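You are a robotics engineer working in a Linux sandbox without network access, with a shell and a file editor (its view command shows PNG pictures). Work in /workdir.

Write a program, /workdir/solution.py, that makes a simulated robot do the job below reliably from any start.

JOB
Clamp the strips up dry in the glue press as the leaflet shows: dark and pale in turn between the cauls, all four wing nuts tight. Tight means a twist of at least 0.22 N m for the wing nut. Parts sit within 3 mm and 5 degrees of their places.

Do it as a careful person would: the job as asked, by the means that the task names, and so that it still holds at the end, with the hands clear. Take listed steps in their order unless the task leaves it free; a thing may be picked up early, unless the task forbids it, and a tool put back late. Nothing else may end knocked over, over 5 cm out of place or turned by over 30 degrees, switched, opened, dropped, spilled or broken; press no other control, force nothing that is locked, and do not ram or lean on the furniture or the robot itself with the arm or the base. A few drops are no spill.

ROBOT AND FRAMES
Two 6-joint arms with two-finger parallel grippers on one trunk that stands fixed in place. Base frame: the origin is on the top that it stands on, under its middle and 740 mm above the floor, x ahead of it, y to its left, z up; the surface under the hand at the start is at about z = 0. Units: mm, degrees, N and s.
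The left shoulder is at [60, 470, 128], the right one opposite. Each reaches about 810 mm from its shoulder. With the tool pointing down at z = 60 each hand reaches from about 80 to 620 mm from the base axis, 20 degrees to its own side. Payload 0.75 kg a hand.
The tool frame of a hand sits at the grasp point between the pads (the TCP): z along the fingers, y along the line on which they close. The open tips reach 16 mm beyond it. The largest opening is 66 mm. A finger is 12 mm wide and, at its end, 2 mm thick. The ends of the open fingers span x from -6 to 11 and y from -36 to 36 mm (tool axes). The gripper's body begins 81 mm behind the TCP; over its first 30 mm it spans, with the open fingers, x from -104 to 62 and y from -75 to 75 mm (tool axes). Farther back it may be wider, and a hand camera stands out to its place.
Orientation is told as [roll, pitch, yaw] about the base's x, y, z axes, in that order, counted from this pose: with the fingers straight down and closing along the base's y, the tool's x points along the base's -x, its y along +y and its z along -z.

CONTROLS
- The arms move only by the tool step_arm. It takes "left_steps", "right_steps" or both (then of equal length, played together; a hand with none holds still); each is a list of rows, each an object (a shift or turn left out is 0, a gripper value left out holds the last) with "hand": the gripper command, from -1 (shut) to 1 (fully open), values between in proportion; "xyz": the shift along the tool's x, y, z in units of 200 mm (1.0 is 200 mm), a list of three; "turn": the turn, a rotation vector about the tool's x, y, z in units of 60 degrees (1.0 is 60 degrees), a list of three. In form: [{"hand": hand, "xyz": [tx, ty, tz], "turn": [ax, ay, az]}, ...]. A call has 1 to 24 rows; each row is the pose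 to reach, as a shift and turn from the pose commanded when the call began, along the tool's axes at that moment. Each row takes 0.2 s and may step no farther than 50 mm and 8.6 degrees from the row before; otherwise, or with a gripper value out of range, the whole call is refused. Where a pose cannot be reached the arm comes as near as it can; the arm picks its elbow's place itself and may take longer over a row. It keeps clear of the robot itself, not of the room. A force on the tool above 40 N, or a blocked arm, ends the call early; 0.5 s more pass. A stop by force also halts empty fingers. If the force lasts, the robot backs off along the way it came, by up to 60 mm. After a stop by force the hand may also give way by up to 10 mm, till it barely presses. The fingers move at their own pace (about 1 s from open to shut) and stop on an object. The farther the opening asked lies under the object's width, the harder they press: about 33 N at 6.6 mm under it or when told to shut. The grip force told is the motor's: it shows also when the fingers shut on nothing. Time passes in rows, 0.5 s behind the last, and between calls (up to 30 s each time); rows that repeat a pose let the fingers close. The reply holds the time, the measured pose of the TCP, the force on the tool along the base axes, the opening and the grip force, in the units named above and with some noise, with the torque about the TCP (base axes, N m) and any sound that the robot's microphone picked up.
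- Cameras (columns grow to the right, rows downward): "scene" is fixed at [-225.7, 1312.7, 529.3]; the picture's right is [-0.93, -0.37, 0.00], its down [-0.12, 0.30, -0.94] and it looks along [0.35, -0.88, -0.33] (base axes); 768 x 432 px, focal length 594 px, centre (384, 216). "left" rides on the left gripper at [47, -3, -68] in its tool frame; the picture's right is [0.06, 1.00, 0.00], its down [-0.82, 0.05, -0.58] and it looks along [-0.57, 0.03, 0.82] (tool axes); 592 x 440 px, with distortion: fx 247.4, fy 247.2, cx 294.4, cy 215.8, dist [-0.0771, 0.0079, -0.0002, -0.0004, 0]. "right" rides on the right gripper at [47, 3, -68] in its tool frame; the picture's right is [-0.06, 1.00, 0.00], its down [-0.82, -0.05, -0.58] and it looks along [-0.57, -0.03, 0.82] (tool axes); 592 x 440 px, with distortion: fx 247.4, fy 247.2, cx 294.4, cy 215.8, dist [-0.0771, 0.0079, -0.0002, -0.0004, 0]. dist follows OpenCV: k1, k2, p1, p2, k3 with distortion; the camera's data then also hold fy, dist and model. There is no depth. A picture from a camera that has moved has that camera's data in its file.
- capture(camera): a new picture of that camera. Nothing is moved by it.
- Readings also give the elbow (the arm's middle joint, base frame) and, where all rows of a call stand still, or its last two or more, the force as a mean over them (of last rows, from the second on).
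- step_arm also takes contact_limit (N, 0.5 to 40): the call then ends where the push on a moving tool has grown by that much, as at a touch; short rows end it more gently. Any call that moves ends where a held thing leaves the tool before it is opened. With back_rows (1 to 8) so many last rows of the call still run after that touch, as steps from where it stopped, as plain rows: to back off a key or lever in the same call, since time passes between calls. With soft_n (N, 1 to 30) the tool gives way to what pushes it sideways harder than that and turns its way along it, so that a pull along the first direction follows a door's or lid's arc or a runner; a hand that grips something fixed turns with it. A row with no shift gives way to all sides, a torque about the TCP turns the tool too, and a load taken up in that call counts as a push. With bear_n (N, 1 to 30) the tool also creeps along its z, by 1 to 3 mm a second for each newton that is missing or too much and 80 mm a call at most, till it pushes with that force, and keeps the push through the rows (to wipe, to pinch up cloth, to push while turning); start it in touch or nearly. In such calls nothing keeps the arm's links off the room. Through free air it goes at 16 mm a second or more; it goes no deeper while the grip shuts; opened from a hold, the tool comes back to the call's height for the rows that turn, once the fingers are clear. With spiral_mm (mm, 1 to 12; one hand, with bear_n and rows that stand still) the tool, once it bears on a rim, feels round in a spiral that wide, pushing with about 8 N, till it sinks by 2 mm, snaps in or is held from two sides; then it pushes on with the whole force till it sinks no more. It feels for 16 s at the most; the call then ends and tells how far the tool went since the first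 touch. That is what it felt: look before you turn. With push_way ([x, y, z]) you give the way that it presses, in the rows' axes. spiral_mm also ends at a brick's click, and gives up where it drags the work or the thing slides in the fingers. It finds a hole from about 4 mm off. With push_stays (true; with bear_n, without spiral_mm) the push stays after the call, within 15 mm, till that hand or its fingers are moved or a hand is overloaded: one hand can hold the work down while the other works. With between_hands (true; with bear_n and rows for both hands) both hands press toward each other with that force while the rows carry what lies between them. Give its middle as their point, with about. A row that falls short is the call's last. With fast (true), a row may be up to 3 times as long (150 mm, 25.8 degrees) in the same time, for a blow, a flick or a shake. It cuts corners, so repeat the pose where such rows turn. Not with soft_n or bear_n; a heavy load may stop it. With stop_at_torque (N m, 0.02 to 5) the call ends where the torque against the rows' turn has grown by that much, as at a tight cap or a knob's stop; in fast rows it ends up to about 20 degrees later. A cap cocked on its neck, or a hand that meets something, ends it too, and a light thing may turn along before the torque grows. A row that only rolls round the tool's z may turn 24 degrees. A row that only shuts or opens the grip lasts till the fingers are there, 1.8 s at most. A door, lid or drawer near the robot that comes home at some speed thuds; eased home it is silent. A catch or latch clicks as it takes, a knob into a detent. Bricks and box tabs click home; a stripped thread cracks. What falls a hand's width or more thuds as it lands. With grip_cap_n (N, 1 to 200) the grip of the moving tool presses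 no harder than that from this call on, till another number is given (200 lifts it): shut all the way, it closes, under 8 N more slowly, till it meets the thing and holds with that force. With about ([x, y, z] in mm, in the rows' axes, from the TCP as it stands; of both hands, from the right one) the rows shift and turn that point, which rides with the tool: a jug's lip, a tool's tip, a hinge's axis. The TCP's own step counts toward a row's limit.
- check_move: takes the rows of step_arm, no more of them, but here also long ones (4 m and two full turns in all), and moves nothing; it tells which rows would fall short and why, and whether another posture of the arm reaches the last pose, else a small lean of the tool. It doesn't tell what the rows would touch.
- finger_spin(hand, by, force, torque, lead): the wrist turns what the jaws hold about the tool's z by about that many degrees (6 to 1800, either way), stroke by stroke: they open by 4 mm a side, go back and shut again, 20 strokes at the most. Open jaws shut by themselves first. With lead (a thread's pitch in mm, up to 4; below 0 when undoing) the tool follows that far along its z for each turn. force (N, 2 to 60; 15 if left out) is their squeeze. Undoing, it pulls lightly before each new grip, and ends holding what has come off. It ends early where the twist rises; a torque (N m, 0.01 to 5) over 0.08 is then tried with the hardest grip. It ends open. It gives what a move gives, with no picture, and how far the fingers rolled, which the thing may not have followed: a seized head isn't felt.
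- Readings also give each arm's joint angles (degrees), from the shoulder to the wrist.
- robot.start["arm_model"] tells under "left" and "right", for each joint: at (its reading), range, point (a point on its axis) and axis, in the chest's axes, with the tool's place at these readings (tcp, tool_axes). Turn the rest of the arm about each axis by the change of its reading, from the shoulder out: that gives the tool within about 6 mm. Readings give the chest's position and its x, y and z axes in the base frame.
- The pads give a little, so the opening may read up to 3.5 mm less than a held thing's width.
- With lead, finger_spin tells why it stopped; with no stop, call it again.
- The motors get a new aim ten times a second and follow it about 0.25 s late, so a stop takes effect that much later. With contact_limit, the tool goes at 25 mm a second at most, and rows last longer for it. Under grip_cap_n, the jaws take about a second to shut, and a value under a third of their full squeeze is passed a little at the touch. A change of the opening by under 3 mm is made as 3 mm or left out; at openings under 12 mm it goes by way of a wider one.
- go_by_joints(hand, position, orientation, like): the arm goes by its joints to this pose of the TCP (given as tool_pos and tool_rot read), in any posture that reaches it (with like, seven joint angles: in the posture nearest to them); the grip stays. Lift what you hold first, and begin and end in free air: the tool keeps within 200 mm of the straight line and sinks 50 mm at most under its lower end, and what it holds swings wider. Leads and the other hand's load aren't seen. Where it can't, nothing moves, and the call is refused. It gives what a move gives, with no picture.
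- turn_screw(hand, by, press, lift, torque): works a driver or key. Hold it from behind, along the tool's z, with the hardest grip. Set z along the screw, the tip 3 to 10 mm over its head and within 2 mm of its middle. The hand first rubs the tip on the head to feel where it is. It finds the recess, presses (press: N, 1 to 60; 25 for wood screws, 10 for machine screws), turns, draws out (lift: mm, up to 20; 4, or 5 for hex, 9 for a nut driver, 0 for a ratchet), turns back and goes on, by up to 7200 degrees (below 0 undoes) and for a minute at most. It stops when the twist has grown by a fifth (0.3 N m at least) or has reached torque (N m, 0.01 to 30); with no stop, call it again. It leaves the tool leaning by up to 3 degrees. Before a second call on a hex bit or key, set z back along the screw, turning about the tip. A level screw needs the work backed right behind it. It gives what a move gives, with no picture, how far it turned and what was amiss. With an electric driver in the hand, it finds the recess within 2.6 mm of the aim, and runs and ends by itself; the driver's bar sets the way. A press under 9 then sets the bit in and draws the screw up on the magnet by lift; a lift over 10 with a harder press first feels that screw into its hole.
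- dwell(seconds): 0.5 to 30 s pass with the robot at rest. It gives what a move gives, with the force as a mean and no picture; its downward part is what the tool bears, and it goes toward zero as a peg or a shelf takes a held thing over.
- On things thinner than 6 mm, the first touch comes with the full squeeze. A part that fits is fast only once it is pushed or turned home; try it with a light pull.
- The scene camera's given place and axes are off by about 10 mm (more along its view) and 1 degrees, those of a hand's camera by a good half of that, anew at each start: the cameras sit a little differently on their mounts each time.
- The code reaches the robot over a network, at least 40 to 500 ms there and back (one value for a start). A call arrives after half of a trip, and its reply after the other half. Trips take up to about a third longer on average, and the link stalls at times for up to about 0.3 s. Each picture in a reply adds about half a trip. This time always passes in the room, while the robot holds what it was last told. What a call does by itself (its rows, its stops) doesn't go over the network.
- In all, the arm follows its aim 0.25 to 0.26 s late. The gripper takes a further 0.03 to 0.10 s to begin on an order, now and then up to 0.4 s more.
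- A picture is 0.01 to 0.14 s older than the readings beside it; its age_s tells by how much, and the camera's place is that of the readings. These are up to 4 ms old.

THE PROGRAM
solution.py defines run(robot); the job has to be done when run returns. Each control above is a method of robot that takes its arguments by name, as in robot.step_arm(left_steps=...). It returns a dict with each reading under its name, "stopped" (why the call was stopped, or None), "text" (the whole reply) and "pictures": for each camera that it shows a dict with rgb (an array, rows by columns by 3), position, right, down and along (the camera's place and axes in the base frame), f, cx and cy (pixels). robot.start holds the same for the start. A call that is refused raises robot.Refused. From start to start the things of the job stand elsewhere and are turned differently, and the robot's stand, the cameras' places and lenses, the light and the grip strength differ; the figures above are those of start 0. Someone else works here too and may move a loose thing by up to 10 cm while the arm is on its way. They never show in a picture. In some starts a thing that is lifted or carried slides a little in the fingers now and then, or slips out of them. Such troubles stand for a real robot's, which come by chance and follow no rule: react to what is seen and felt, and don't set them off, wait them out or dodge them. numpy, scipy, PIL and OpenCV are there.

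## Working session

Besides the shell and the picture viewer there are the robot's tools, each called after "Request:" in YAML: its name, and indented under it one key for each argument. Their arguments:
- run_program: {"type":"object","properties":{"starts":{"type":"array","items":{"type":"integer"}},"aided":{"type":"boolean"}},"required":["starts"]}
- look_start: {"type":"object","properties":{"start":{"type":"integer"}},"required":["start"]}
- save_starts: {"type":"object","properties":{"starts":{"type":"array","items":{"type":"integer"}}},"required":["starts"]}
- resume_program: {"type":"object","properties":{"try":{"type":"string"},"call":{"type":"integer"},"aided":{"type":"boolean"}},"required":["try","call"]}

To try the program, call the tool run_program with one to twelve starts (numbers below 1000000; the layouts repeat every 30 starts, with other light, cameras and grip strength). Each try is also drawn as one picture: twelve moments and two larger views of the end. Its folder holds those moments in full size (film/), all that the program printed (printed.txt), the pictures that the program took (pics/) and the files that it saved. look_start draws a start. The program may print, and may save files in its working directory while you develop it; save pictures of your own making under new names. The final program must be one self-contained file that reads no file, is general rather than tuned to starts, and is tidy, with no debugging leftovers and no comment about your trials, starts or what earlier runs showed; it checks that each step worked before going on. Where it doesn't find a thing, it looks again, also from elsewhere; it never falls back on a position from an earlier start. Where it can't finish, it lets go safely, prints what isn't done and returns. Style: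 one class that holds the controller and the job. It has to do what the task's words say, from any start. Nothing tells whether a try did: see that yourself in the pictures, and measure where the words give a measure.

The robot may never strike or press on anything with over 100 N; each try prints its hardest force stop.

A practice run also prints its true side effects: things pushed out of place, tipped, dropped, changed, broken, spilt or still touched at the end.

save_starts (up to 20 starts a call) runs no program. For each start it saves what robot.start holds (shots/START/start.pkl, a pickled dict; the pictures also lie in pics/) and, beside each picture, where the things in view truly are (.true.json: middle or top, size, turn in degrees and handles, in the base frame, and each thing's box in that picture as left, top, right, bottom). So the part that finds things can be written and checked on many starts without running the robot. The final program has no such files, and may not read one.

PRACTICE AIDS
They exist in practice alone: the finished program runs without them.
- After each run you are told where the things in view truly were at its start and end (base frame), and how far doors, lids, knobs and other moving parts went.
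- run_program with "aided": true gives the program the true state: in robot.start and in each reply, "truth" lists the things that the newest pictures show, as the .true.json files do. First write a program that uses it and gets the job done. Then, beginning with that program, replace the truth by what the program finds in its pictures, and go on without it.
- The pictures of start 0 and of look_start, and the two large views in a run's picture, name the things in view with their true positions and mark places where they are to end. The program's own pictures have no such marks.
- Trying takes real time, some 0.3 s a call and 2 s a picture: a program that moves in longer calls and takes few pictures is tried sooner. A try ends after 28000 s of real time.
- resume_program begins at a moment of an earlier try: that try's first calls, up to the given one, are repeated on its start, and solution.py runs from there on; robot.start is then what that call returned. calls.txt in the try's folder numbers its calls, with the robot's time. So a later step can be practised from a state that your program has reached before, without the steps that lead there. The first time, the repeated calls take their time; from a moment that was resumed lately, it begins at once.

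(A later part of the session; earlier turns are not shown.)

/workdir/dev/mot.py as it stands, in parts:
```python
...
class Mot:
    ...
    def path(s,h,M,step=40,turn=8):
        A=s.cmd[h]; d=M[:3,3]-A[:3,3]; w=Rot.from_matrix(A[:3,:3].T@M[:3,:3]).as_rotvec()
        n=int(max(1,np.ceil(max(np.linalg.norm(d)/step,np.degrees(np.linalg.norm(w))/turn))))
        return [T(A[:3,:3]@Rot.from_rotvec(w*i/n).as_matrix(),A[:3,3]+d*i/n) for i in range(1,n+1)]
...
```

```bash
cd /workdir; cat src/p9*; cat dev/build.py; cat dev/hooks.py
```

```text
    # --------------------------------------------------------------- steps

    def at_seat(self, name, seat):
        """The placed thing of this name that is at a seat, or None."""
        for thing in self.named(name):
            offset = np.abs(thing.pose[:3, 3] - (self.press.pose @ seat)[:3, 3])
            if thing.placed and (offset < (15, 15, 15 if name not in LAYERS else 9)).all():
                return thing
        return None

    def bring(self, name, seat, spins, grips, depth, spare=0.0, entries=None, enough=3.3):
        """Fetch a thing and start it on its way down to a seat on the press, which lies depth below the entry."""
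        goals = [make_goal(self.press.pose @ seat @ spin, depth + 22, spare) for spin in spins]
        plan = self.fetch(name, goals[0].pose[:3, 3], lambda thing: grips(thing, goals))
        seat = inverse(self.press.pose) @ plan.goal.pose
        self.thread(plan.thing, lambda: entries(plan) if entries else [shifted(self.press.pose @ seat, depth * UP)], enough)
        return plan, self.press.pose @ seat

    def leave(self, plan, pose, height, rise=25):
        """Lower a threaded thing to a height over its seat, and let it go."""
        self.lower(plan.thing, shifted(pose, height * UP), 8)
        self.let_go(plan, pose, rise)
        plan.thing.placed = True

    def check_seat(self, view, thing, spread):
        """See that a thing is where it was left; otherwise it counts as lost."""
        self.assume(thing, thing.pose, spread, thing.pivot)
        if not self.measure(view, thing):
            thing.lost = True
            raise Trouble(f"the {thing.name} is not seen in its place")

    def inspect(self):
        """Look down on the press, and see how the top plank lies and how the pins stand in it."""
        centre = apply(self.press.pose, (0, 0, 100))
        arm = next((arm for arm in self.arms if self.held(arm)), self.nearest_arm(centre))
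        view = self.peek(arm, centre, 170, slant=10, facing=0)
        planks = [thing for thing in self.things if thing.placed and thing.name in LAYERS]
        top = max(planks, key=lambda plank: plank.pose[2, 3], default=None)
        guided = top and self.measure(view, top) and top.pose[2, 3] > PRESS_TOP + 20
        for pin in self.named("guide pin"):
            if pin.placed:
                foot = min(apply(self.press.pose, [(*hole, PIN_TOP - 91) for hole in PIN_HOLES]),
                           key=lambda foot: size(foot - pin.pose[:3, 3]))
                way, play = pin.pose[:3, 2], 1.5
                if guided:
                    way = min(apply(top.pose, top.shape.keys * (1, 1, 0)) - foot, key=size)
                    play = min(play, 0.5 / size(way) / RAD)
                pose = frame(foot, np.cross(UP, unit(way)) / RAD) @ frame((0, 0, 40))
                self.assume(pin, pose, (0.3, 0.3, 0.15, play, play, 0), (0, 0, -40))
                self.measure(view, pin)
        return view

    def set_pin(self, hole):
        seat = frame((*hole, PIN_TOP - 51))
        if not self.at_seat("guide pin", seat):
            spins = [turned(x=end) @ turned(z=spin) for end in (0, 180) for spin in range(0, 360, 15)]
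            plan, pose = self.bring("guide pin", seat, spins, lambda pin, goals: (pin_grips(), goals), HOLE_DEPTH,
                                    enough=7)
            self.leave(plan, pose, -2, 35)
        pin = self.at_seat("guide pin", seat)
        self.check_seat(self.inspect(), pin, (0.4, 0.4, 1, 1.5, 1.5, 0))

    def pin_entries(self, plan):
        """A plank's poses as it meets the pins: both at once, or one after the other if they splay."""
        keys = plan.thing.shape.keys
        tops = sorted((np.r_[apply(pin.pose, (0, 0, 51))[:2], PIN_TOP] for pin in self.named("guide pin")),
                      key=lambda top: -top @ plan.goal.pose[:3, 0])
        level = turned(z=heading(tops[0] - tops[1]))
        if abs(size(tops[0] - tops[1]) - size(keys[0] - keys[1])) < 1.5 or PIN_TOP - plan.goal.pose[2, 3] < 20:
            return [shifted(level, np.mean(tops - apply(level, keys), 0))]
        slanted = [level @ turned(y=slant) for slant in (3.5, 2.5)]
        return [shifted(pose, top - apply(pose, key)) for pose, top, key in zip(slanted, tops, keys)]

    def stack(self, name, level):
        shape = PLANKS[name][0]
        seat = frame((0, 0, level + shape.thickness / 2), (0, 0, 90))
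        if not self.at_seat(name, seat):
            plan, pose = self.bring(name, seat, (turned(), turned(z=180)), lambda plank, goals: (plank_grips(shape), goals),
                                    PIN_TOP - level, min(32, PIN_TOP - level - 8), self.pin_entries)
            self.leave(plan, pose, plan.fall - 1)
        plank = self.at_seat(name, seat)
        self.check_seat(self.inspect(), plank, (1, 1, 2, 1, 1, 0.5))
        self.rest(plank, frame((*plank.pose[:2, 3], seat[2, 3]), (0, 0, heading(plank.pose[:, 0]))), 1, 0.5)

    def lay_batten(self, y):
        seat = frame((0, y, STACK_TOP + BATTEN.thickness / 2))
        if not self.at_seat("cross batten", seat):
            plan, pose = self.bring("cross batten", seat, (turned(), turned(z=180)),
                                    lambda batten, goals: (plank_grips(BATTEN), goals), STUD_TOP - STACK_TOP, 12)
            self.leave(plan, pose, plan.fall - 1)
        batten = self.at_seat("cross batten", seat)
        arm = self.nearest_arm(batten.pose[:3, 3])
        self.check_seat(self.peek(arm, batten.pose[:3, 3], 150, facing=-90 * arm.side), batten, (1, 1, 2, 1, 1, 1))
        self.rest(batten, self.press.pose @ seat, 1, 1)

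    def set_washer(self, stud):
        seat = frame((*stud, (BATTEN_TOP + WASHER_TOP) / 2))
        if not self.at_seat("washer", seat):
            plan, pose = self.bring("washer", seat, yawed(180, 15), lambda washer, goals: (washer_grips(), goals),
                                    STUD_TOP - BATTEN_TOP)
            self.leave(plan, pose, 2)
            self.check_seat(self.look(plan.arm), plan.thing, (0.5, 0.5, 2, 1, 1, 0))
        self.rest(self.at_seat("washer", seat), self.press.pose @ seat, 0.5)

    def nut_ways(self, nut, goals):
        """A nut that stands goes to its stud; one that lies is first stood up, or else taken to the bare table."""
        tipped = math.acos(min(1.0, nut.pose[2, 2])) / RAD
        if tipped < 45:
            return nut_grips(), goals
        lying = turned(z=-heading(nut.pose[:, 2])) @ shifted(nut.pose, -nut.pose[:3, 3])
        goals = self.table_goals(NUT, [(turned(y=short - tipped) @ lying, range(0, 360, 20), cost)
                                       for short, cost in ((0, 0), (12, 1), (24, 2), (ASLANT, 4), (80, 30))])
        # Past the ends of the rack the hand can lean far enough to set down a nut that it holds by the hub.
        for x, side in itertools.product((-28, 22), (1, -1)):
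            spot = self.rack.pose @ frame((x, side * 133, RACK_TOP), (0, 0, -90 * side))
            if all(size(other.pose[:3, 3] - spot[:3, 3]) > 55 for other in self.named("wing nut") if other is not nut):
                goals += [make_goal(spot @ pose, 35, 0, 2 * math.cos(spin * RAD) ** 2, False) for spin in range(0, 360, 15)
                          for pose in resting(NUT, turned(y=ASLANT) @ turned(z=spin), range(-60, 61, 15))]
        return lying_grips(inverse(lying)), goals

    def set_nut(self, stud):
        """Put a nut on a stud and run it down to just over its washer."""
        seat = frame((*stud, STUD_TOP - 4.5))
        if not self.at_seat("wing nut", seat):
            plan, pose = self.bring("wing nut", seat, yawed(180, 15), self.nut_ways, 4.5, enough=2.6)
            self.leave(plan, pose, -1)
        nut = self.at_seat("wing nut", seat)
        nut.stud, nut.drags, nut.arm = stud, [], self.nearest_arm(nut.pose[:3, 3])
        self.assume(nut, nut.pose, (0.5, 0.5, 1.5, 2, 2, 5))
        for _ in range(20):
            self.reach_nut(nut)
            to_go = (nut.pose[2, 3] - WASHER_TOP - 0.7) / PITCH * 360
            if to_go < 60 and nut.drags:
                return
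            self.spin(nut, np.clip(to_go, 30, 180))
        raise Trouble("the wing nut does not run down")

    def reach_nut(self, nut, behind=0):
        """Set the open fingers round a nut on its stud, so far behind its wing tips, with the wrist wound back."""
        def grip():
            centre = np.r_[nut.pose[:2, 3], nut.pose[2, 3] + 19]
            poses = [hand_pose(centre, heading(nut.pose[:, 0]) + behind + facing) for facing in (90, 270)]
            return min(poses, key=lambda pose: abs(joint_angles(arm.side, inverse(arm.base.pose) @ pose)[0][5]
                                                   - arm.offset[5] - arm.side * 70))

        arm = nut.arm
        if size(self.tool(arm)[:3, 3] - grip()[:3, 3]) < 4:
            self.roll(arm, arm.side * (arm.q[5] - self.joints_for(arm, grip())[5]), 22)
        else:
            self.travel(arm, grip(), WING_SPAN + 12)
        view = self.look(arm)
        self.measure(view, self.at_seat("washer", frame((*nut.stud, WASHER_TOP))))
        if self.trial(view, nut).match < SURE:
            # The fingers may have come off the wings in the last stroke.
            fits = [self.confirm([view], nut, nut.pose @ spin, (0.5, 0.5, 1, 1, 1, 6)) for spin in yawed(90, 15)]
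            nut.pose = max(fits, key=lambda fit: fit.match).pose
        if not self.measure(view, nut, SEEN, [(0.5, 0.5, 2, 3, 3, 20)]):
            nut.lost = True
            raise Trouble("the wing nut is not seen on its stud")
        self.settle(arm, grip(), 1.3, [np.zeros(3), (0, 15, 0)], 3)

    def take_hold(self, nut, width):
        """Shut the fingers on a nut; return how far the wrist can turn it, which is 0 after a miss."""
        self.set_fingers(nut.arm, 0)
        return nut.arm.side * nut.arm.q[5] + 162 if -5 < nut.arm.width - width < 3 else 0

    def end_stroke(self, nut, went):
        self.set_fingers(nut.arm, WING_SPAN + 12)
        nut.pose = shifted(nut.pose @ turned(z=-went), -went / 360 * PITCH * UP)
        self.doubt(nut, (0.15, 0.15, 0.3, 0.7, 0.7, 6))

    def roll(self, arm, angle, pace, **options):
        """Turn the wrist clockwise, by pace a row; return the twist against that, infinite after a stop."""
        arm.way[5] = -arm.side * np.sign(angle)
        angles = [*np.linspace(0, angle, int(abs(angle) / pace) + 2)[1:], angle]
        stopped = self.send(arm, [arm.command - arm.side * each * np.eye(6)[5] for each in angles], **options)
        return math.inf if stopped else arm.reply[arm.name + "_ft_torque"][2]

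    def spin(self, nut, angle):
        """A quick stroke by the wing tips; tell whether the nut ran freely, with only the wrist's drag felt."""
        arm, angle, twist = nut.arm, min(angle, self.take_hold(nut, WING_SPAN)), math.inf
        start = arm.q[5]
        if angle > 0:
            twist = self.roll(arm, angle, 20 if nut.pose[2, 3] > WASHER_TOP + 0.5 else 7.9, stop_at_torque=0.22)
        self.end_stroke(nut, arm.side * (start - arm.q[5]))
        free = twist < np.median(nut.drags or [0.3]) + 0.25
        nut.drags += [twist] * bool(free)
        return free

    def creep(self, nut):
        """A slow stroke by the hub, where the fingers wedge against the wings; tell whether the nut was tight."""
        self.reach_nut(nut, 70)
        most, drag, twist, went = min(130, self.take_hold(nut, HUB)), np.median(nut.drags), 0.0, 0.0
        while went < most and twist < TIGHT:
            step = np.clip((TIGHT + 0.02 - twist) / TWIST_PER_DEGREE, 1.5, 5)
            twist, went = self.roll(nut.arm, step, 9) - drag, went + step
        self.end_stroke(nut, max(0, went - 15))
        return TIGHT <= twist < math.inf and went < 40

    def tighten(self):
        """Draw the nuts down in turn, so that the battens stay level, till a whole round finds all of them tight."""
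        nuts = [self.at_seat("wing nut", frame((*stud, WASHER_TOP))) for stud in STUDS]
        for stud, nut in zip(STUDS, nuts):
            if nut is None:
                self.set_nut(stud)
                return self.tighten()
        for loose in (nuts[:2], nuts[2:]):
            for nut in loose * 6:
                if nut in loose:
                    self.reach_nut(nut)
                    loose = loose if self.spin(nut, 180) else [each for each in loose if each is not nut]
        firm = 0
        for nut in nuts * 15:
            firm = firm + 1 if self.creep(nut) else 0
            if firm == len(nuts):
                return None
        raise Trouble("the wing nuts do not get tight")

    def empty_hands(self):
        """Lay aside what the hands still hold, note what they have lost, and raise them."""
        for arm in self.arms:
            thing = self.held(arm)
            if thing:
                self.send(arm, [arm.command] * 5)
                if arm.width < thing.plan.width - 6:
                    thing.pose, thing.holder, thing.lost = self.where(thing), None, True
            if arm.at_work:
                self.set_fingers(arm, arm.asked if self.held(arm) else min(OPEN, max(arm.asked, arm.width + 8)))
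                with contextlib.suppress(NoWay):
                    self.rise(arm, 30)
            if self.held(arm):
                self.lay_aside(thing)

    def recover(self):
        self.empty_hands()
        self.find_lost()

    def persist(self, step, *arguments):
        """Do a step; after a mishap, put things right and do it again."""
        for attempt in range(6):
            try:
                if attempt:
                    self.recover()
                return step(*arguments)
            except Trouble as trouble:
                if attempt == 5:
                    raise
                print(f"Trying again, as {trouble}.")

    def steps(self):
        """The job in the leaflet's order: words, method and arguments."""
        yield "finding the parts", self.survey
        for hole in PIN_HOLES:
            yield "guide pins", self.set_pin, hole
        level = PRESS_TOP
        for name in LAYERS:
            yield "stack of cauls and strips", self.stack, name, level
            level += PLANKS[name][0].thickness
        for y in (64, -64):
            yield "cross battens", self.lay_batten, y
        yield "washers", self.find_nuts
        for stud in STUDS:
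            yield "washers", self.set_washer, stud
        for stud in STUDS:
            yield "wing nuts", self.set_nut, stud
        yield "tightening", self.tighten

    def work(self):
        steps = list(self.steps())
        try:
            while steps:
                self.persist(*steps[0][1:])
                steps.pop(0)
            print("Done: the strips are clamped up and all four wing nuts are tight.")
        except (Trouble, self.robot.Refused) as trouble:
            print(f"Not done, as {trouble}: {', '.join(dict.fromkeys(step[0] for step in steps))}.")
            for _ in range(3):
                with contextlib.suppress(Trouble, self.robot.Refused):
                    self.empty_hands()
                    break
        for arm in self.arms:
            with contextlib.suppress(Trouble, self.robot.Refused):
                self.park(arm)


def run(robot):
    GluePress(robot).work()
import glob,sys
src=''.join(open(f).read() for f in sorted(glob.glob('/workdir/src/p*.py')))
open('/workdir/job.py','w').write(src)
if len(sys.argv)>1 and sys.argv[1]=='final': open('/workdir/solution.py','w').write(src)
elif len(sys.argv)>1: open('/workdir/solution.py','w').write(src+'\n\nDEV=%r\n'%dict(a.split('=') for a in sys.argv[2:])+open('/workdir/dev/hooks.py').read())
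# ---------------------------------------------------------------- dev hooks
import os, pickle, time, traceback, builtins
def print(*a, **k):
    t = ' '.join(str(x) for x in a)
    with open('log.txt', 'a') as f: f.write(t + '\n')
    if DEV.get('v') == '1' or t.startswith(('end', 'Tr', 'Not', 'found', 'Done', '>>')) or '!!' in t: builtins.print(t[:DEV.get('v') and 2000 or 260])
np.set_printoptions(precision=2, suppress=True, linewidth=200)
SHAPES = {k: v for k, v in globals().items() if isinstance(v, Record) and hasattr(v, 'cloud')}
class Pk(pickle.Pickler):
    def persistent_id(self, o):
        if isinstance(o, Record):
            for k, v in SHAPES.items():
                if o is v: return k
class Up(pickle.Unpickler):
    def persistent_load(self, k): return SHAPES[k]
    def find_class(self, m, n): return Record if n == 'Record' else super().find_class(m, n)
import sys, types
_m = types.ModuleType('devrec'); _m.Record = Record; sys.modules['devrec'] = _m; Record.__module__ = 'devrec'
class Counted:
    def __init__(s, robot, n=0): s.r, s.n, s.start, s.Refused, s.pics, s.truth = robot, n, robot.start, robot.Refused, 0, None
    def __getattr__(s, name):
        f = getattr(s.r, name)
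        def g(**kw):
            r = f(**kw); s.n += 1
            if name == 'capture': s.pics += 1
            if r.get('truth'): s.truth = r['truth']
            first = r.get('text', '').split('\nt:')[0]
            if r.get('stopped') or any(w in r.get('text', '') for w in ('short', 'out of reach', 'sound', 'heard', 'click', 'thud', 'crack')): print(f'   [{s.n}]', '--' if 'torque grew' in str(r.get('stopped')) and 'crack' not in r['text'] else '!!', str(r.get("stopped"))[:110], '|', [l[:110] for l in r['text'].split('\n') if any(w in l for w in ('short', 'sound', 'heard', 'click', 'thud', 'crack'))])
            return r
        return g
STAGES = ('persist',)
class Dev(GluePress):
    stage = 0; skip = 0; depth = 0; ov = None
    def log(s, *a): print(f'   [{s.robot.n}]', *a)
    def recover(s):
        with open(f'state_{s.stage - 1:02d}_{s.robot.n}.pkl', 'wb') as fh: Pk(fh).dump(s.state())
        s.log('recover'); return super().recover()
    def flush(s):
        if s.ov is not None: cv2.imwrite(s.ov[1], s.ov[2], [cv2.IMWRITE_JPEG_QUALITY, 88])
        s.ov = None
    def snap(s, arm):
        v = super().snap(arm); v.n = s.robot.n; s.flush(); os.makedirs('ov', exist_ok=True); os.makedirs('views', exist_ok=True)
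        s.ov = (v, f'ov/{v.n:04d}.jpg', cv2.resize(v.rgb[:, :, ::-1], None, fx=2, fy=2, interpolation=cv2.INTER_CUBIC))
        if s.rack and DEV.get('views', '1') == '1':
            with open(f'views/{v.n:04d}.pkl', 'wb') as f: Pk(f).dump((s.state(), v))
        return v
    def state(s): return {k: v for k, v in vars(s).items() if k not in ('robot', 'ov', 'depth', 'skip', 'stage', 'last_fit', 'trials', 'tq')}
    def measure(s, view, thing, *a, **k):
        s.trials = []; r = super().measure(view, thing, *a, **k); f = r or max(s.trials, key=lambda f: f.match); ms = '/'.join(f'{t.match:.2f}' + '*' * (t is f and len(s.trials) > 1) for t in s.trials); s.trials = []
        if s.ov is not None and s.ov[0] is view and f is not None:
            m = s.marks(view, thing, s.where(thing) if r else f.pose, np.zeros(3))
            for u in (m.pixels + .5) * 2 - .5: cv2.circle(s.ov[2], (int(u[0] * 16), int(u[1] * 16)), 14, (0, 255, 0) if r else (0, 0, 255), -1, cv2.LINE_AA, 4)
            if s.rack and (thing not in (s.press, s.rack) or size(f.twist[:3]) > 1.5 and r or f.count > 60 and not r):
                s.log(f'see {getattr(thing, "name", "fingers")}{" held" if thing.holder else ""}: {"ok" if r else "NO"} {ms} n{f.count} twist', f.twist)
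        return r
    def trial(s, *a, **k):
        f = super().trial(*a, **k); s.trials.append(f); return f
    def settle(s, arm, tool, tol, *a, **k):
        n = s.robot.n; s.trace = [s.tool(arm)[:3, 3] - tool[:3, 3]]; s.tgt = tool; r = super().settle(arm, tool, tol, *a, **k)
        s.log(f'settle {s.robot.n - n} -> {r:.2f} (tol {tol})', *[np.round(t, 1) for t in s.trace]); s.trace = None; return r
    def follow(s, arm, legs, *a, **k):
        q0 = arm.q; t0 = arm.trim.copy(); super().follow(arm, legs, *a, **k)
        if getattr(s, 'trace', None): s.trace.append(s.tool(arm)[:3, 3] - s.tgt[:3, 3])
        with open('moves.txt', 'a') as f: f.write(' '.join('%.3f' % x for x in np.r_[s.robot.n, arm.side, a[0], k.get('free', a[2] if len(a) > 2 else True), q0, legs[-1][-1], arm.q, arm.command, arm.way, s.tool(arm)[:3, 3] - s.tool(arm, legs[-1][-1])[:3, 3]]) + '\n')
    def plan(s, thing, *a, **k):
        t = time.process_time(); p = super().plan(thing, *a, **k)
        if p:
            d = lambda M: f'at {M[:3,3].round()} lean {lean(M):.0f} q6 {s.solve(p.arm, M)[0][5]:.0f} str {s.solve(p.arm, M)[1]:.0f}'
            s.log(f'plan {thing.name}: {p.arm.name} cost {p.cost:.1f} gap {p.gap:.1f} fall {p.fall} open {p.opening} | {d(thing.pose @ p.grip)} -> {d(p.goal.pose @ p.grip)} ({time.process_time() - t:.1f}s)')
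        else: s.log(f'plan {thing.name}: none ({time.process_time() - t:.1f}s)')
        return p
    def set_fingers(s, arm, w):
        super().set_fingers(arm, w)
        if w == 0 and s.depth_quiet(): s.log(f'grip {arm.width} force {arm.reply[arm.name + "_grasp_force"]}')
    def depth_quiet(s): return True
    def rel(s, t): return (inverse(s.press.pose) @ s.where(t))[:3, 3]
    def poke(s, thing, entry, enough):
        r = super().poke(thing, entry, enough); s.log('poke', r, 'off', s.where(thing)[:3, 3] - entry[:3, 3], 'lean %.1f' % lean(s.where(thing))); return r
    def check_seat(s, view, thing, spread):
        super().check_seat(view, thing, spread); s.log('seated', thing.name, s.rel(thing), 'lean %.1f' % lean(thing.pose))
    tq = []
    def reach_nut(s, nut, *a):
        super().reach_nut(nut, *a); s.log('nut', s.rel(nut), 'head %.0f lean %.1f q6 %.0f' % (heading(nut.pose[:, 0]), lean(nut.pose), nut.arm.q[5]), nut.arm.name); s.tq = []
    def end_stroke(s, nut, went):
        s.log('stroke went %.0f' % went, 'w', nut.arm.width, 'drag %.2f' % np.median(nut.drags or [0]), s.tq); super().end_stroke(nut, went)
    def creep(s, nut):
        r = super().creep(nut); s.final = {**getattr(s, 'final', {}), nut.stud: round(s.tq[-1] - np.median(nut.drags), 2) if s.tq else None}; return r
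    def tighten(s):
        super().tighten(); print('>> twists', list(s.final.values()), 'z', [round(s.rel(n)[2], 1) for n in s.named('wing nut')])
    def roll(s, arm, *a, **k):
        r = super().roll(arm, *a, **k); s.tq = s.tq + [r]; return r
    def identify(s, views, thing, *a):
        n, f = super().identify(views, thing, *a)
        if s.rack and len(s.things) > 12 and f.match > (0.35 if n else 0.6): s.log('identify', n, '%.2f n%d' % (f.match, f.count), f.pose[:3, 3], 'lean %.0f roll %.0f' % (lean(f.pose), f.pose[2, 0] / RAD), s.colour(f.views, thing, f.pose))
        return n, f
    def find_again(s, thing):
        s.log('find_again', thing.name, thing.pose[:3, 3]); p = thing.pose; super().find_again(thing)
        if thing.name != 'wing nut' or thing.plan: print('found', thing.name, s.robot.n, 'moved', thing.pose[:3, 3] - p[:3, 3], 'lean %.0f' % lean(thing.pose), 'placed', thing.placed)
def staged(name):
    def f(s, *a, **k):
        if s.depth: return getattr(GluePress, name)(s, *a, **k)
        s.stage += 1
        if s.stage <= s.skip: return
        if s.stage > int(DEV.get('last', 999)): raise KeyboardInterrupt
        print(f'== stage {s.stage} {name} {[getattr(x, '__name__', x) for x in a if not isinstance(x, Record)]} call {s.robot.n} wall {time.time() - s.t0:.0f} cpu {time.process_time():.0f}'); s.depth = 1
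        try: r = getattr(GluePress, name)(s, *a, **k)
        finally: s.depth = 0
        with open(f'state_{s.stage:02d}_{s.robot.n}.pkl', 'wb') as fh: Pk(fh).dump(s.state())
        if s.stage == 1:
            for a in s.arms: print(a.name, 'wall', a.wall, 'offset', a.offset, 'mount', a.mount.pose[:3, 3] - a.told_mount[:3, 3], 'base', a.base.pose[:3, 3] - a.shoulder[:3, 3])
            print('leaflet', [(inverse(s.rack.pose) @ t.pose)[:3, 3] for t in s.named('leaflet')] or '!! none')
            print([(t.name, *t.pose[:2, 3].round().tolist(), round(heading(t.pose[:, 0]))) for t in s.things[:12]])
        return r
    return f
for _n in STAGES:
    if hasattr(GluePress, _n): setattr(Dev, _n, staged(_n))
def run(robot):
    if 'resume' in DEV:
        job = Dev.__new__(Dev); vars(job).update(Up(open(DEV['resume'], 'rb')).load())
        _, st, n = os.path.basename(DEV['resume'])[:-4].split('_'); job.robot = Counted(robot, int(n)); job.skip = int(st)
    else: job = Dev(Counted(robot))
    job.t0 = time.time()
    try:
        for t in job.things: vars(t).setdefault('lost', False); vars(t).setdefault('plan', None)
        for a in job.arms: vars(a).setdefault('adrift', False)
        for a in job.arms if 'resume' in DEV and 'left_tool_pos' in robot.start else ():
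            q = job.read_joints(a, job.read_tool(robot.start, a.name))
            if np.abs(q - a.q).max() > 1:
                print('>> resync', a.name, a.q, q); job.note_joints(a, q); a.command, a.adrift, a.at_work = q, True, True
                if DEV.get('home'): robot.go_by_joints(hand=a.name, position=[320, a.side * 300, 300], orientation=[0, 0, 0]); r = robot.dwell(seconds=0.5); job.note_joints(a, job.read_joints(a, job.read_tool(r, a.name))); a.command = job.read_joints(a, hand_pose((320, a.side * 300, 300)))
        if DEV.get('nonuts'): job.things = [t for t in job.things if t.name != 'wing nut']
        if 'skip' in DEV: job.skip = int(DEV['skip'])
        if DEV.get('recover'): job.recover()
        if 'exp' in DEV: exec(open(DEV['exp']).read(), dict(globals(), job=job, s=job))
        else: job.work()
    except KeyboardInterrupt: pass
    except Exception: print(traceback.format_exc()[-1500:]); print('>>', traceback.format_exc()[-200:])
    job.flush(); print(f'end: stage {job.stage} call {job.robot.n} pics {job.robot.pics} wall {time.time() - job.t0:.0f} cpu {time.process_time():.0f}')
```

```bash
cd /workdir/dev; python3 build.py dev views=0; python3 -c "
import sys; sys.path.insert(0,'/workdir'); import solution"; df -h /workdir | tail -1; du -sh /workdir/runs
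```

```text
/dev/vda        252G  4.6G   77G   6% /
3.0G	/workdir/runs
```

Request:
run_program:
  starts: [1,2,4,5]

```text
start 1: the program ran to its end; ended at 2562 s after 1101 calls; force stops 1, the hardest at 40 N; side effects: none; picture: runs/040_start1/film.png
truly, at the start (base frame, mm): green caul middle [256.0, 131.0, 6.0], turned 3.0 degrees; dark strip middle [341.0, 204.0, 5.0], turned 1.0 degrees; pale strip middle [338.0, -310.0, 5.0], turned 0.0 degrees; dark strip middle [334.0, 282.0, 5.0], turned 0.0 degrees; pale strip middle [336.0, -382.0, 5.0], turned 6.0 degrees; dark strip middle [341.0, 460.0, 5.0], turned 16.0 degrees; pale strip middle [349.0, -506.0, 5.0], turned -9.0 degrees; green caul middle [335.0, -235.0, 6.0], turned 5.0 degrees; cross batten middle [395.0, -121.0, 8.0], turned 106.0 degrees; cross batten middle [501.0, -361.0, 8.0], turned 90.0 degrees; guide pin middle [498.0, 90.0, 54.0], turned -90.0 degrees; guide pin middle [498.0, -190.0, 54.0], turned -90.0 degrees; wide washer middle [470.0, 43.0, 28.0], turned -90.0 degrees; wide washer middle [470.0, -19.0, 28.0], turned -90.0 degrees; wide washer middle [470.0, -81.0, 28.0], turned -90.0 degrees; wide washer middle [470.0, -143.0, 28.0], turned -90.0 degrees
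truly, at the end (base frame, mm): green caul middle [293.0, -49.0, 34.0], turned -90.0 degrees; dark strip middle [294.0, -49.0, 45.0], turned -90.0 degrees; pale strip middle [294.0, -50.0, 54.0], turned 90.0 degrees; dark strip middle [294.0, -49.0, 64.0], turned -90.0 degrees; pale strip middle [294.0, -51.0, 74.0], turned 90.0 degrees; dark strip middle [294.0, -50.0, 84.0], turned -90.0 degrees; pale strip middle [293.0, -50.0, 94.0], turned 90.0 degrees; green caul middle [294.0, -51.0, 105.0], turned 90.0 degrees; cross batten middle [293.0, 13.0, 119.0], turned 0.0 degrees; cross batten middle [294.0, -114.0, 119.0], turned -1.0 degrees; guide pin middle [293.0, 38.0, 57.0], turned 34.0 degrees; wide washer middle [251.0, 13.0, 128.0], turned -29.0 degrees; wide washer middle [335.0, 13.0, 128.0], turned -154.0 degrees; wide washer middle [335.0, -114.0, 128.0], turned -158.0 degrees; wide washer middle [251.0, -115.0, 128.0], turned -160.0 degrees; wing nut middle [251.0, 14.0, 141.0], turned 14.0 degrees
found pale strip 252 moved [32.29 45.3   0.31] lean 2 placed False
   [731] !! stopped in row 4 (right hand): the force on the tool passed its limit at 40 N (the readings are from after the | []
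Trying again, as the right arm was stopped.
>> twists [np.float64(0.38), np.float64(0.36), np.float64(0.41), np.float64(0.4)] z [np.float64(129.1), np.float64(130.9), np.float64(129.9), np.float64(130.0)]
Done: the strips are clamped up and all four wing nuts are tight.
end: stage 23 call 1101 pics 255 wall 1661 cpu 452

start 2: the program ran to its end; ended at 2294 s after 1128 calls; force stops 1, the hardest at 40 N; side effects: none; picture: runs/040_start2/film.png
truly, at the start (base frame, mm): green caul middle [331.0, 76.0, 6.0], turned -3.0 degrees; dark strip middle [341.0, 151.0, 5.0], turned 1.0 degrees; pale strip middle [379.0, -356.0, 5.0], turned 0.0 degrees; dark strip middle [354.0, 227.0, 5.0], turned 0.0 degrees; pale strip middle [370.0, -466.0, 5.0], turned 13.0 degrees; dark strip middle [350.0, 323.0, 5.0], turned 6.0 degrees; pale strip middle [302.0, -604.0, 5.0], turned -12.0 degrees; green caul middle [316.0, -286.0, 6.0], turned 4.0 degrees; cross batten middle [393.0, -41.0, 8.0], turned -90.0 degrees; cross batten middle [400.0, -180.0, 8.0], turned -89.0 degrees; guide pin middle [499.0, -4.0, 54.0], turned -89.0 degrees; guide pin middle [502.0, -284.0, 54.0], turned -89.0 degrees; wide washer middle [472.0, -51.0, 28.0], turned -89.0 degrees; wide washer middle [472.0, -113.0, 28.0], turned -89.0 degrees; wide washer middle [473.0, -175.0, 28.0], turned -89.0 degrees; wide washer middle [474.0, -237.0, 28.0], turned -89.0 degrees
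truly, at the end (base frame, mm): green caul middle [293.0, -101.0, 34.0], turned -90.0 degrees; dark strip middle [292.0, -101.0, 45.0], turned -90.0 degrees; pale strip middle [293.0, -100.0, 54.0], turned 90.0 degrees; dark strip middle [294.0, -100.0, 64.0], turned -90.0 degrees; pale strip middle [293.0, -100.0, 74.0], turned 90.0 degrees; dark strip middle [293.0, -100.0, 84.0], turned -90.0 degrees; pale strip middle [293.0, -101.0, 94.0], turned 90.0 degrees; green caul middle [293.0, -101.0, 105.0], turned 90.0 degrees; cross batten middle [293.0, -36.0, 119.0], turned -1.0 degrees; cross batten middle [293.0, -163.0, 119.0], turned 0.0 degrees; guide pin middle [293.0, -188.0, 57.0], turned -101.0 degrees; wide washer middle [251.0, -36.0, 128.0], turned -159.0 degrees; wide washer middle [334.0, -35.0, 128.0], turned 157.0 degrees; wide washer middle [251.0, -164.0, 128.0], turned 157.0 degrees; wide washer middle [334.0, -165.0, 128.0], turned -157.0 degrees; wing nut middle [251.0, -164.0, 141.0], turned -131.0 degrees
   [451] !! stopped in row 7 (right hand): the held thing left the tool; the commanded pose is now the measured one | []
Trying again, as the right arm was stopped.
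found washer 464 moved [  0.15  -1.81 -33.82] lean 0 placed False
   [720] !! stopped in row 7 (right hand): the force on the tool passed its limit at 40 N (the readings are from after the | []
Trying again, as the right arm was stopped.
   [818] !! stopped in row 5 (right hand): the held thing left the tool; the commanded pose is now the measured one | []
Trying again, as the right arm was stopped.
   [957] !! stopped in row 13 (right hand): the held thing left the tool; the commanded pose is now the measured one | []
>> twists [np.float64(0.57), np.float64(0.4), np.float64(0.38), np.float64(0.51)] z [np.float64(129.5), np.float64(129.1), np.float64(130.2), np.float64(129.5)]
Done: the strips are clamped up and all four wing nuts are tight.
end: stage 23 call 1128 pics 253 wall 1510 cpu 264

start 4: the program ran to its end; ended at 2228 s after 1119 calls; force stops 0; side effects: none; picture: runs/040_start4/film.png
truly, at the start (base frame, mm): green caul middle [321.0, 190.0, 6.0], turned 0.0 degrees; dark strip middle [288.0, 253.0, 5.0], turned -1.0 degrees; pale strip middle [294.0, -244.0, 5.0], turned 1.0 degrees; dark strip middle [217.0, 328.0, 5.0], turned -7.0 degrees; pale strip middle [174.0, -326.0, 5.0], turned -8.0 degrees; dark strip middle [312.0, 431.0, 5.0], turned -2.0 degrees; pale strip middle [274.0, -484.0, 5.0], turned 89.0 degrees; green caul middle [205.0, -158.0, 6.0], turned -10.0 degrees; cross batten middle [364.0, 82.0, 8.0], turned -87.0 degrees; cross batten middle [358.0, -99.0, 8.0], turned -97.0 degrees; guide pin middle [455.0, 130.0, 54.0], turned -89.0 degrees; guide pin middle [458.0, -149.0, 54.0], turned -89.0 degrees; wide washer middle [427.0, 83.0, 28.0], turned -89.0 degrees; wide washer middle [428.0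, 21.0, 28.0], turned -89.0 degrees; wide washer middle [429.0, -41.0, 28.0], turned -89.0 degrees; wide washer middle [429.0, -103.0, 28.0], turned -89.0 degrees
truly, at the end (base frame, mm): green caul middle [243.0, 1.0, 34.0], turned -90.0 degrees; dark strip middle [244.0, 0.0, 45.0], turned -90.0 degrees; pale strip middle [244.0, 0.0, 54.0], turned 90.0 degrees; dark strip middle [244.0, 0.0, 64.0], turned -90.0 degrees; pale strip middle [245.0, 0.0, 74.0], turned 90.0 degrees; dark strip middle [245.0, 0.0, 84.0], turned -90.0 degrees; pale strip middle [245.0, -1.0, 94.0], turned 90.0 degrees; green caul middle [245.0, -2.0, 105.0], turned 90.0 degrees; cross batten middle [243.0, 63.0, 119.0], turned 180.0 degrees; cross batten middle [243.0, -63.0, 119.0], turned -180.0 degrees; guide pin middle [244.0, 88.0, 57.0], turned -56.0 degrees; wide washer middle [201.0, 63.0, 128.0], turned 32.0 degrees; wide washer middle [284.0, 64.0, 128.0], turned -23.0 degrees; wide washer middle [202.0, -64.0, 128.0], turned -160.0 degrees; wide washer middle [285.0, -64.0, 128.0], turned -156.0 degrees; wing nut middle [285.0, 64.0, 141.0], turned 15.0 degrees
found pale strip 255 moved [62.13 16.69  0.46] lean 0 placed False
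   [928] !! stopped in row 16 (left hand): the held thing left the tool; the commanded pose is now the measured one | []
   [985] !! stopped in row 14 (right hand): the held thing left the tool; the commanded pose is now the measured one | []
   [992] !! stopped in row 21 (right hand): the held thing left the tool; the commanded pose is now the measured one | []
>> twists [np.float64(0.45), np.float64(0.37), np.float64(0.52), np.float64(0.45)] z [np.float64(130.2), np.float64(130.1), np.float64(129.2), np.float64(129.8)]
Done: the strips are clamped up and all four wing nuts are tight.
end: stage 23 call 1119 pics 248 wall 1463 cpu 281

start 5: the program ran to its end; ended at 1494 s after 726 calls; force stops 0; side effects: none; picture: runs/040_start5/film.png
truly, at the start (base frame, mm): green caul middle [323.0, 122.0, 6.0], turned -7.0 degrees; dark strip middle [329.0, 207.0, 5.0], turned -2.0 degrees; pale strip middle [414.0, -306.0, 5.0], turned -9.0 degrees; dark strip middle [263.0, 290.0, 5.0], turned -5.0 degrees; pale strip middle [419.0, -412.0, 5.0], turned 6.0 degrees; dark strip middle [455.0, 440.0, 5.0], turned -44.0 degrees; pale strip middle [327.0, -525.0, 5.0], turned -8.0 degrees; green caul middle [315.0, -225.0, 6.0], turned 2.0 degrees; cross batten middle [510.0, 208.0, 8.0], turned -122.0 degrees; cross batten middle [397.0, -60.0, 8.0], turned -107.0 degrees; guide pin middle [498.0, 90.0, 54.0], turned -90.0 degrees; guide pin middle [498.0, -190.0, 54.0], turned -90.0 degrees; wide washer middle [470.0, 43.0, 28.0], turned -90.0 degrees; wide washer middle [470.0, -19.0, 28.0], turned -90.0 degrees; wide washer middle [470.0, -81.0, 28.0], turned -90.0 degrees; wide washer middle [470.0, -143.0, 28.0], turned -90.0 degrees
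truly, at the end (base frame, mm): green caul middle [294.0, -50.0, 34.0], turned -90.0 degrees; dark strip middle [294.0, -50.0, 45.0], turned -90.0 degrees; pale strip middle [294.0, -50.0, 55.0], turned 90.0 degrees; dark strip middle [294.0, -50.0, 65.0], turned -90.0 degrees; pale strip middle [294.0, -50.0, 75.0], turned 90.0 degrees; dark strip middle [295.0, -50.0, 85.0], turned -90.0 degrees; pale strip middle [294.0, -51.0, 95.0], turned 90.0 degrees; green caul middle [294.0, -50.0, 106.0], turned 90.0 degrees; cross batten middle [294.0, 15.0, 120.0], turned 180.0 degrees; cross batten middle [294.0, -113.0, 120.0], turned -180.0 degrees; guide pin middle [294.0, 38.0, 57.0], turned -101.0 degrees; wide washer middle [252.0, 14.0, 130.0], turned -22.0 degrees; wide washer middle [335.0, 14.0, 130.0], turned -22.0 degrees; wide washer middle [334.0, -114.0, 130.0], turned -158.0 degrees; wide washer middle [251.0, -114.0, 130.0], turned 157.0 degrees; wing nut middle [251.0, 14.0, 143.0], turned -126.0 degrees
Trying again, as the wing nut is not seen on its stud.
found wing nut 625 moved [-1.41  2.42 -0.89] lean 2 placed True
Trying again, as a pose is out of reach.
Trying again, as a pose is out of reach.
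Trying again, as a pose is out of reach.
Trying again, as a pose is out of reach.
Trying again, as a pose is out of reach.
Not done, as a pose is out of reach: wing nuts, tightening.
end: stage 20 call 726 pics 188 wall 883 cpu 246
```

```bash
cd /workdir/runs; grep -v "identify\|settle" 040_start5/log.txt | sed -n '/stage 19/,$p' | cut -c1-220 | head -120
```

```text
== stage 19 persist ['set_nut', (-42, 64)] call 576 wall 726 cpu 200
   [576] plan wing nut: left cost 2.0 gap 5.2 fall 0.0 open 57.0 | at [518.  46.  41.] lean 35 q6 -69 str 555 -> at [249.  16. 160.] lean 35 q6 -13 str 426 (0.1s)
   [579] see wing nut: ok 0.59 n156 twist [-0.08 -0.25 -0.38 -0.38  0.06  0.89]
   [581] see wing nut: ok 0.51 n164 twist [ 0.06 -0.57 -0.11 -0.17  0.03 -0.06]
   [585] grip 43.7 force 32.5
   [587] see wing nut held: ok 0.68*/0.68/0.68 n179 twist [-0.14 -0.36  0.01 -0.33  0.14  0.13]
   [589] see wing nut held: ok 0.63*/0.64/0.64 n178 twist [-0.05  0.    0.   -0.01  0.15 -0.34]
   [592] see wing nut held: ok 0.61*/0.61/0.60 n178 twist [-0.04  0.03  0.02 -0.01  0.12 -0.08]
   [595] see wing nut held: ok 0.63*/0.62/0.63 n179 twist [-0.06  0.04  0.03  0.01  0.12 -0.08]
   [597] see wing nut held: ok 0.60*/0.63/0.63 n179 twist [ 0.   -0.03 -0.01  0.07  0.1  -0.09]
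   [597] poke True off [ 0.79 -2.57 -5.45] lean 0.9
   [602] see washer: ok 0.64 n33 twist [ 0.73 -0.09  0.08  0.04  0.03 -0.01]
   [602] see wing nut: ok 0.64*/0.65 n166 twist [ 0.09 -0.7  -0.56 -0.76 -0.55 -0.88]
   [605] nut [-41.87  63.37 136.45] head 14 lean 0.9 q6 -7 left
   [606] grip 43.7 force 32.5
   [607] stroke went 155 w 43.7 drag 0.00 [0.1]
   [611] see press: ok 0.69 n131 twist [-1.57 -0.02  0.04  0.01  0.1  -0.09]
   [611] see washer: ok 0.73 n31 twist [ 0.26  0.5  -0.13 -0.08 -0.06 -0.03]
   [611] see wing nut: ok 0.28/0.64* n167 twist [ 1.58 -1.38  3.45 11.93 -2.09 18.47]
   [612] nut [-40.54  61.6  139.44] head -142 lean 11.6 q6 17 left
   [613] grip 42.6 force 33.3
   [614] stroke went 178 w 42.6 drag 0.10 [0.09]
   [617] see washer: ok 0.56 n40 twist [ 0.26  0.07 -0.09  0.   -0.07 -0.  ]
   [617] see wing nut: NO 0.26/0.37* n160 twist [ 1.07  1.46 -3.95 -6.74 -5.2   4.48]
Trying again, as the wing nut is not seen on its stud.
   [617] recover
   [619] find_again wing nut [250.58  12.99 138.66]
found wing nut 625 moved [-1.41  2.42 -0.89] lean 2 placed True
   [628] see washer: ok 0.68 n34 twist [-0.18 -0.21  0.    0.12 -0.03  0.02]
   [628] see wing nut: ok 0.59*/0.59 n169 twist [-0.02 -0.14 -0.03 -0.83  0.3  -0.63]
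   [631] nut [-41.54  64.08 137.42] head 52 lean 1.6 q6 30 left
   [632] grip 43.7 force 33.0
   [633] stroke went 180 w 43.7 drag 0.00 [0.11]
   [636] see washer: ok 0.65 n34 twist [-0.42  0.21 -0.62 -0.09 -0.18  0.  ]
   [636] see wing nut: ok 0.59*/0.58 n166 twist [ 0.05 -0.01 -0.02  0.   -0.13  0.1 ]
   [637] nut [-41.12  63.64 137.03] head -128 lean 1.5 q6 31 left
   [638] grip 43.7 force 33.4
   [639] stroke went 179 w 43.7 drag 0.11 [0.16]
   [642] see washer: ok 0.70 n34 twist [-0.28  0.05 -0.46 -0.02 -0.18  0.01]
   [642] see wing nut: ok 0.59*/0.58 n167 twist [-0.01  0.01  0.04  0.01 -0.05  0.2 ]
   [643] nut [-41.19  63.74 136.49] head 52 lean 1.8 q6 31 left
   [644] grip 43.7 force 33.3
   [645] stroke went 180 w 43.7 drag 0.14 [0.09]
   [648] see washer: ok 0.71 n34 twist [-0.25  0.16 -0.48 -0.06 -0.17 -0.  ]
   [648] see wing nut: ok 0.60*/0.60 n162 twist [ 0.   -0.04 -0.11 -0.09  0.16 -0.02]
   [649] nut [-41.19  63.52 135.41] head -128 lean 1.6 q6 30 left
   [650] grip 43.7 force 33.1
   [651] stroke went 179 w 43.7 drag 0.11 [0.09]
   [654] see washer: ok 0.55 n35 twist [-0.03  0.02 -0.11 -0.05 -0.03  0.  ]
   [654] see wing nut: ok 0.60*/0.59 n172 twist [-0.06 -0.    0.08 -0.08  0.03  0.05]
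   [654] nut [-41.54  63.72 134.95] head 53 lean 1.6 q6 31 left
   [655] grip 42.2 force 32.7
   [656] stroke went 179 w 42.2 drag 0.10 [0.16]
   [659] see washer: ok 0.75 n33 twist [-0.17  0.1  -0.4  -0.04 -0.15  0.  ]
   [659] see wing nut: ok 0.63*/0.62 n165 twist [0.11 0.06 0.3  0.03 0.02 0.08]
   [661] nut [-41.46  63.77 134.53] head -127 lean 1.6 q6 32 left
   [662] grip 43.7 force 33.5
   [663] stroke went 180 w 43.7 drag 0.11 [0.16]
   [666] see washer: ok 0.63 n33 twist [-0.17  0.02 -0.34 -0.04 -0.14  0.01]
   [666] see wing nut: ok 0.60*/0.61 n166 twist [-0.01  0.01  0.02  0.02 -0.02  0.04]
   [667] nut [-41.35  63.85 133.94] head 54 lean 1.6 q6 32 left
   [668] grip 43.7 force 32.6
   [669] stroke went 179 w 43.7 drag 0.14 [0.15]
   [672] see washer: ok 0.57 n32 twist [-0.15  0.19 -0.4  -0.06 -0.11 -0.01]
   [672] see wing nut: ok 0.60*/0.60 n166 twist [ 0.03 -0.01 -0.01 -0.   -0.07  0.04]
   [673] nut [-41.34  63.82 133.39] head -126 lean 1.5 q6 32 left
   [674] grip 43.7 force 32.8
   [675] stroke went 180 w 43.7 drag 0.15 [0.1]
   [678] see washer: ok 0.64 n31 twist [-0.17 -0.04 -0.26 -0.02 -0.12  0.01]
   [678] see wing nut: ok 0.57*/0.56 n164 twist [ 0.02 -0.05  0.04 -0.18 -0.01  0.09]
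   [679] nut [-41.28  63.85 132.81] head 54 lean 1.7 q6 32 left
   [680] grip 43.7 force 32.7
   [681] stroke went 179 w 43.7 drag 0.13 [0.16]
   [684] see washer: ok 0.73 n33 twist [-0.15  0.04 -0.29 -0.04 -0.13  0.  ]
   [684] see wing nut: ok 0.57*/0.59 n166 twist [ 0.06  0.02 -0.06  0.13 -0.09  0.18]
   [685] nut [-41.18  63.68 131.82] head -125 lean 1.7 q6 33 left
== stage 20 persist ['set_nut', (42, 64)] call 685 wall 855 cpu 241
   [685] plan wing nut: right cost 3.4 gap 4.6 fall 0.0 open 57.0 | at [518. -17.  41.] lean 35 q6 -65 str 579 -> at [333.  15. 159.] lean 35 q6 -1 str 486 (0.2s)
   [688] see wing nut: ok 0.57 n160 twist [-0.05  0.5  -0.25  0.4   0.08 -1.3 ]
   [690] see wing nut: ok 0.57 n171 twist [-0.03  0.15 -0.19  0.23  0.02  0.09]
   [693] grip 43.7 force 33.0
   [695] see wing nut held: ok 0.65*/0.66/0.64 n183 twist [-0.66  0.38  0.58  0.11  0.15 -0.08]
   [697] see wing nut held: ok 0.68*/0.69/0.69 n185 twist [ 0.1   0.07 -0.06  0.23 -0.14  0.08]
   [699] see wing nut held: ok 0.64*/0.66/0.66 n184 twist [ 0.07  0.07 -0.05  0.1  -0.08 -0.02]
   [704] see wing nut held: ok 0.64*/0.66/0.66 n184 twist [ 0.    0.03 -0.05  0.18 -0.13  0.02]
   [704] poke True off [ 0.32  0.7  -4.22] lean 0.5
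Trying again, as a pose is out of reach.
   [707] recover
Trying again, as a pose is out of reach.
   [710] recover
Trying again, as a pose is out of reach.
   [713] recover
Trying again, as a pose is out of reach.
   [716] recover
Trying again, as a pose is out of reach.
   [719] recover
Not done, as a pose is out of reach: wing nuts, tightening.
end: stage 20 call 726 pics 188 wall 883 cpu 246
```

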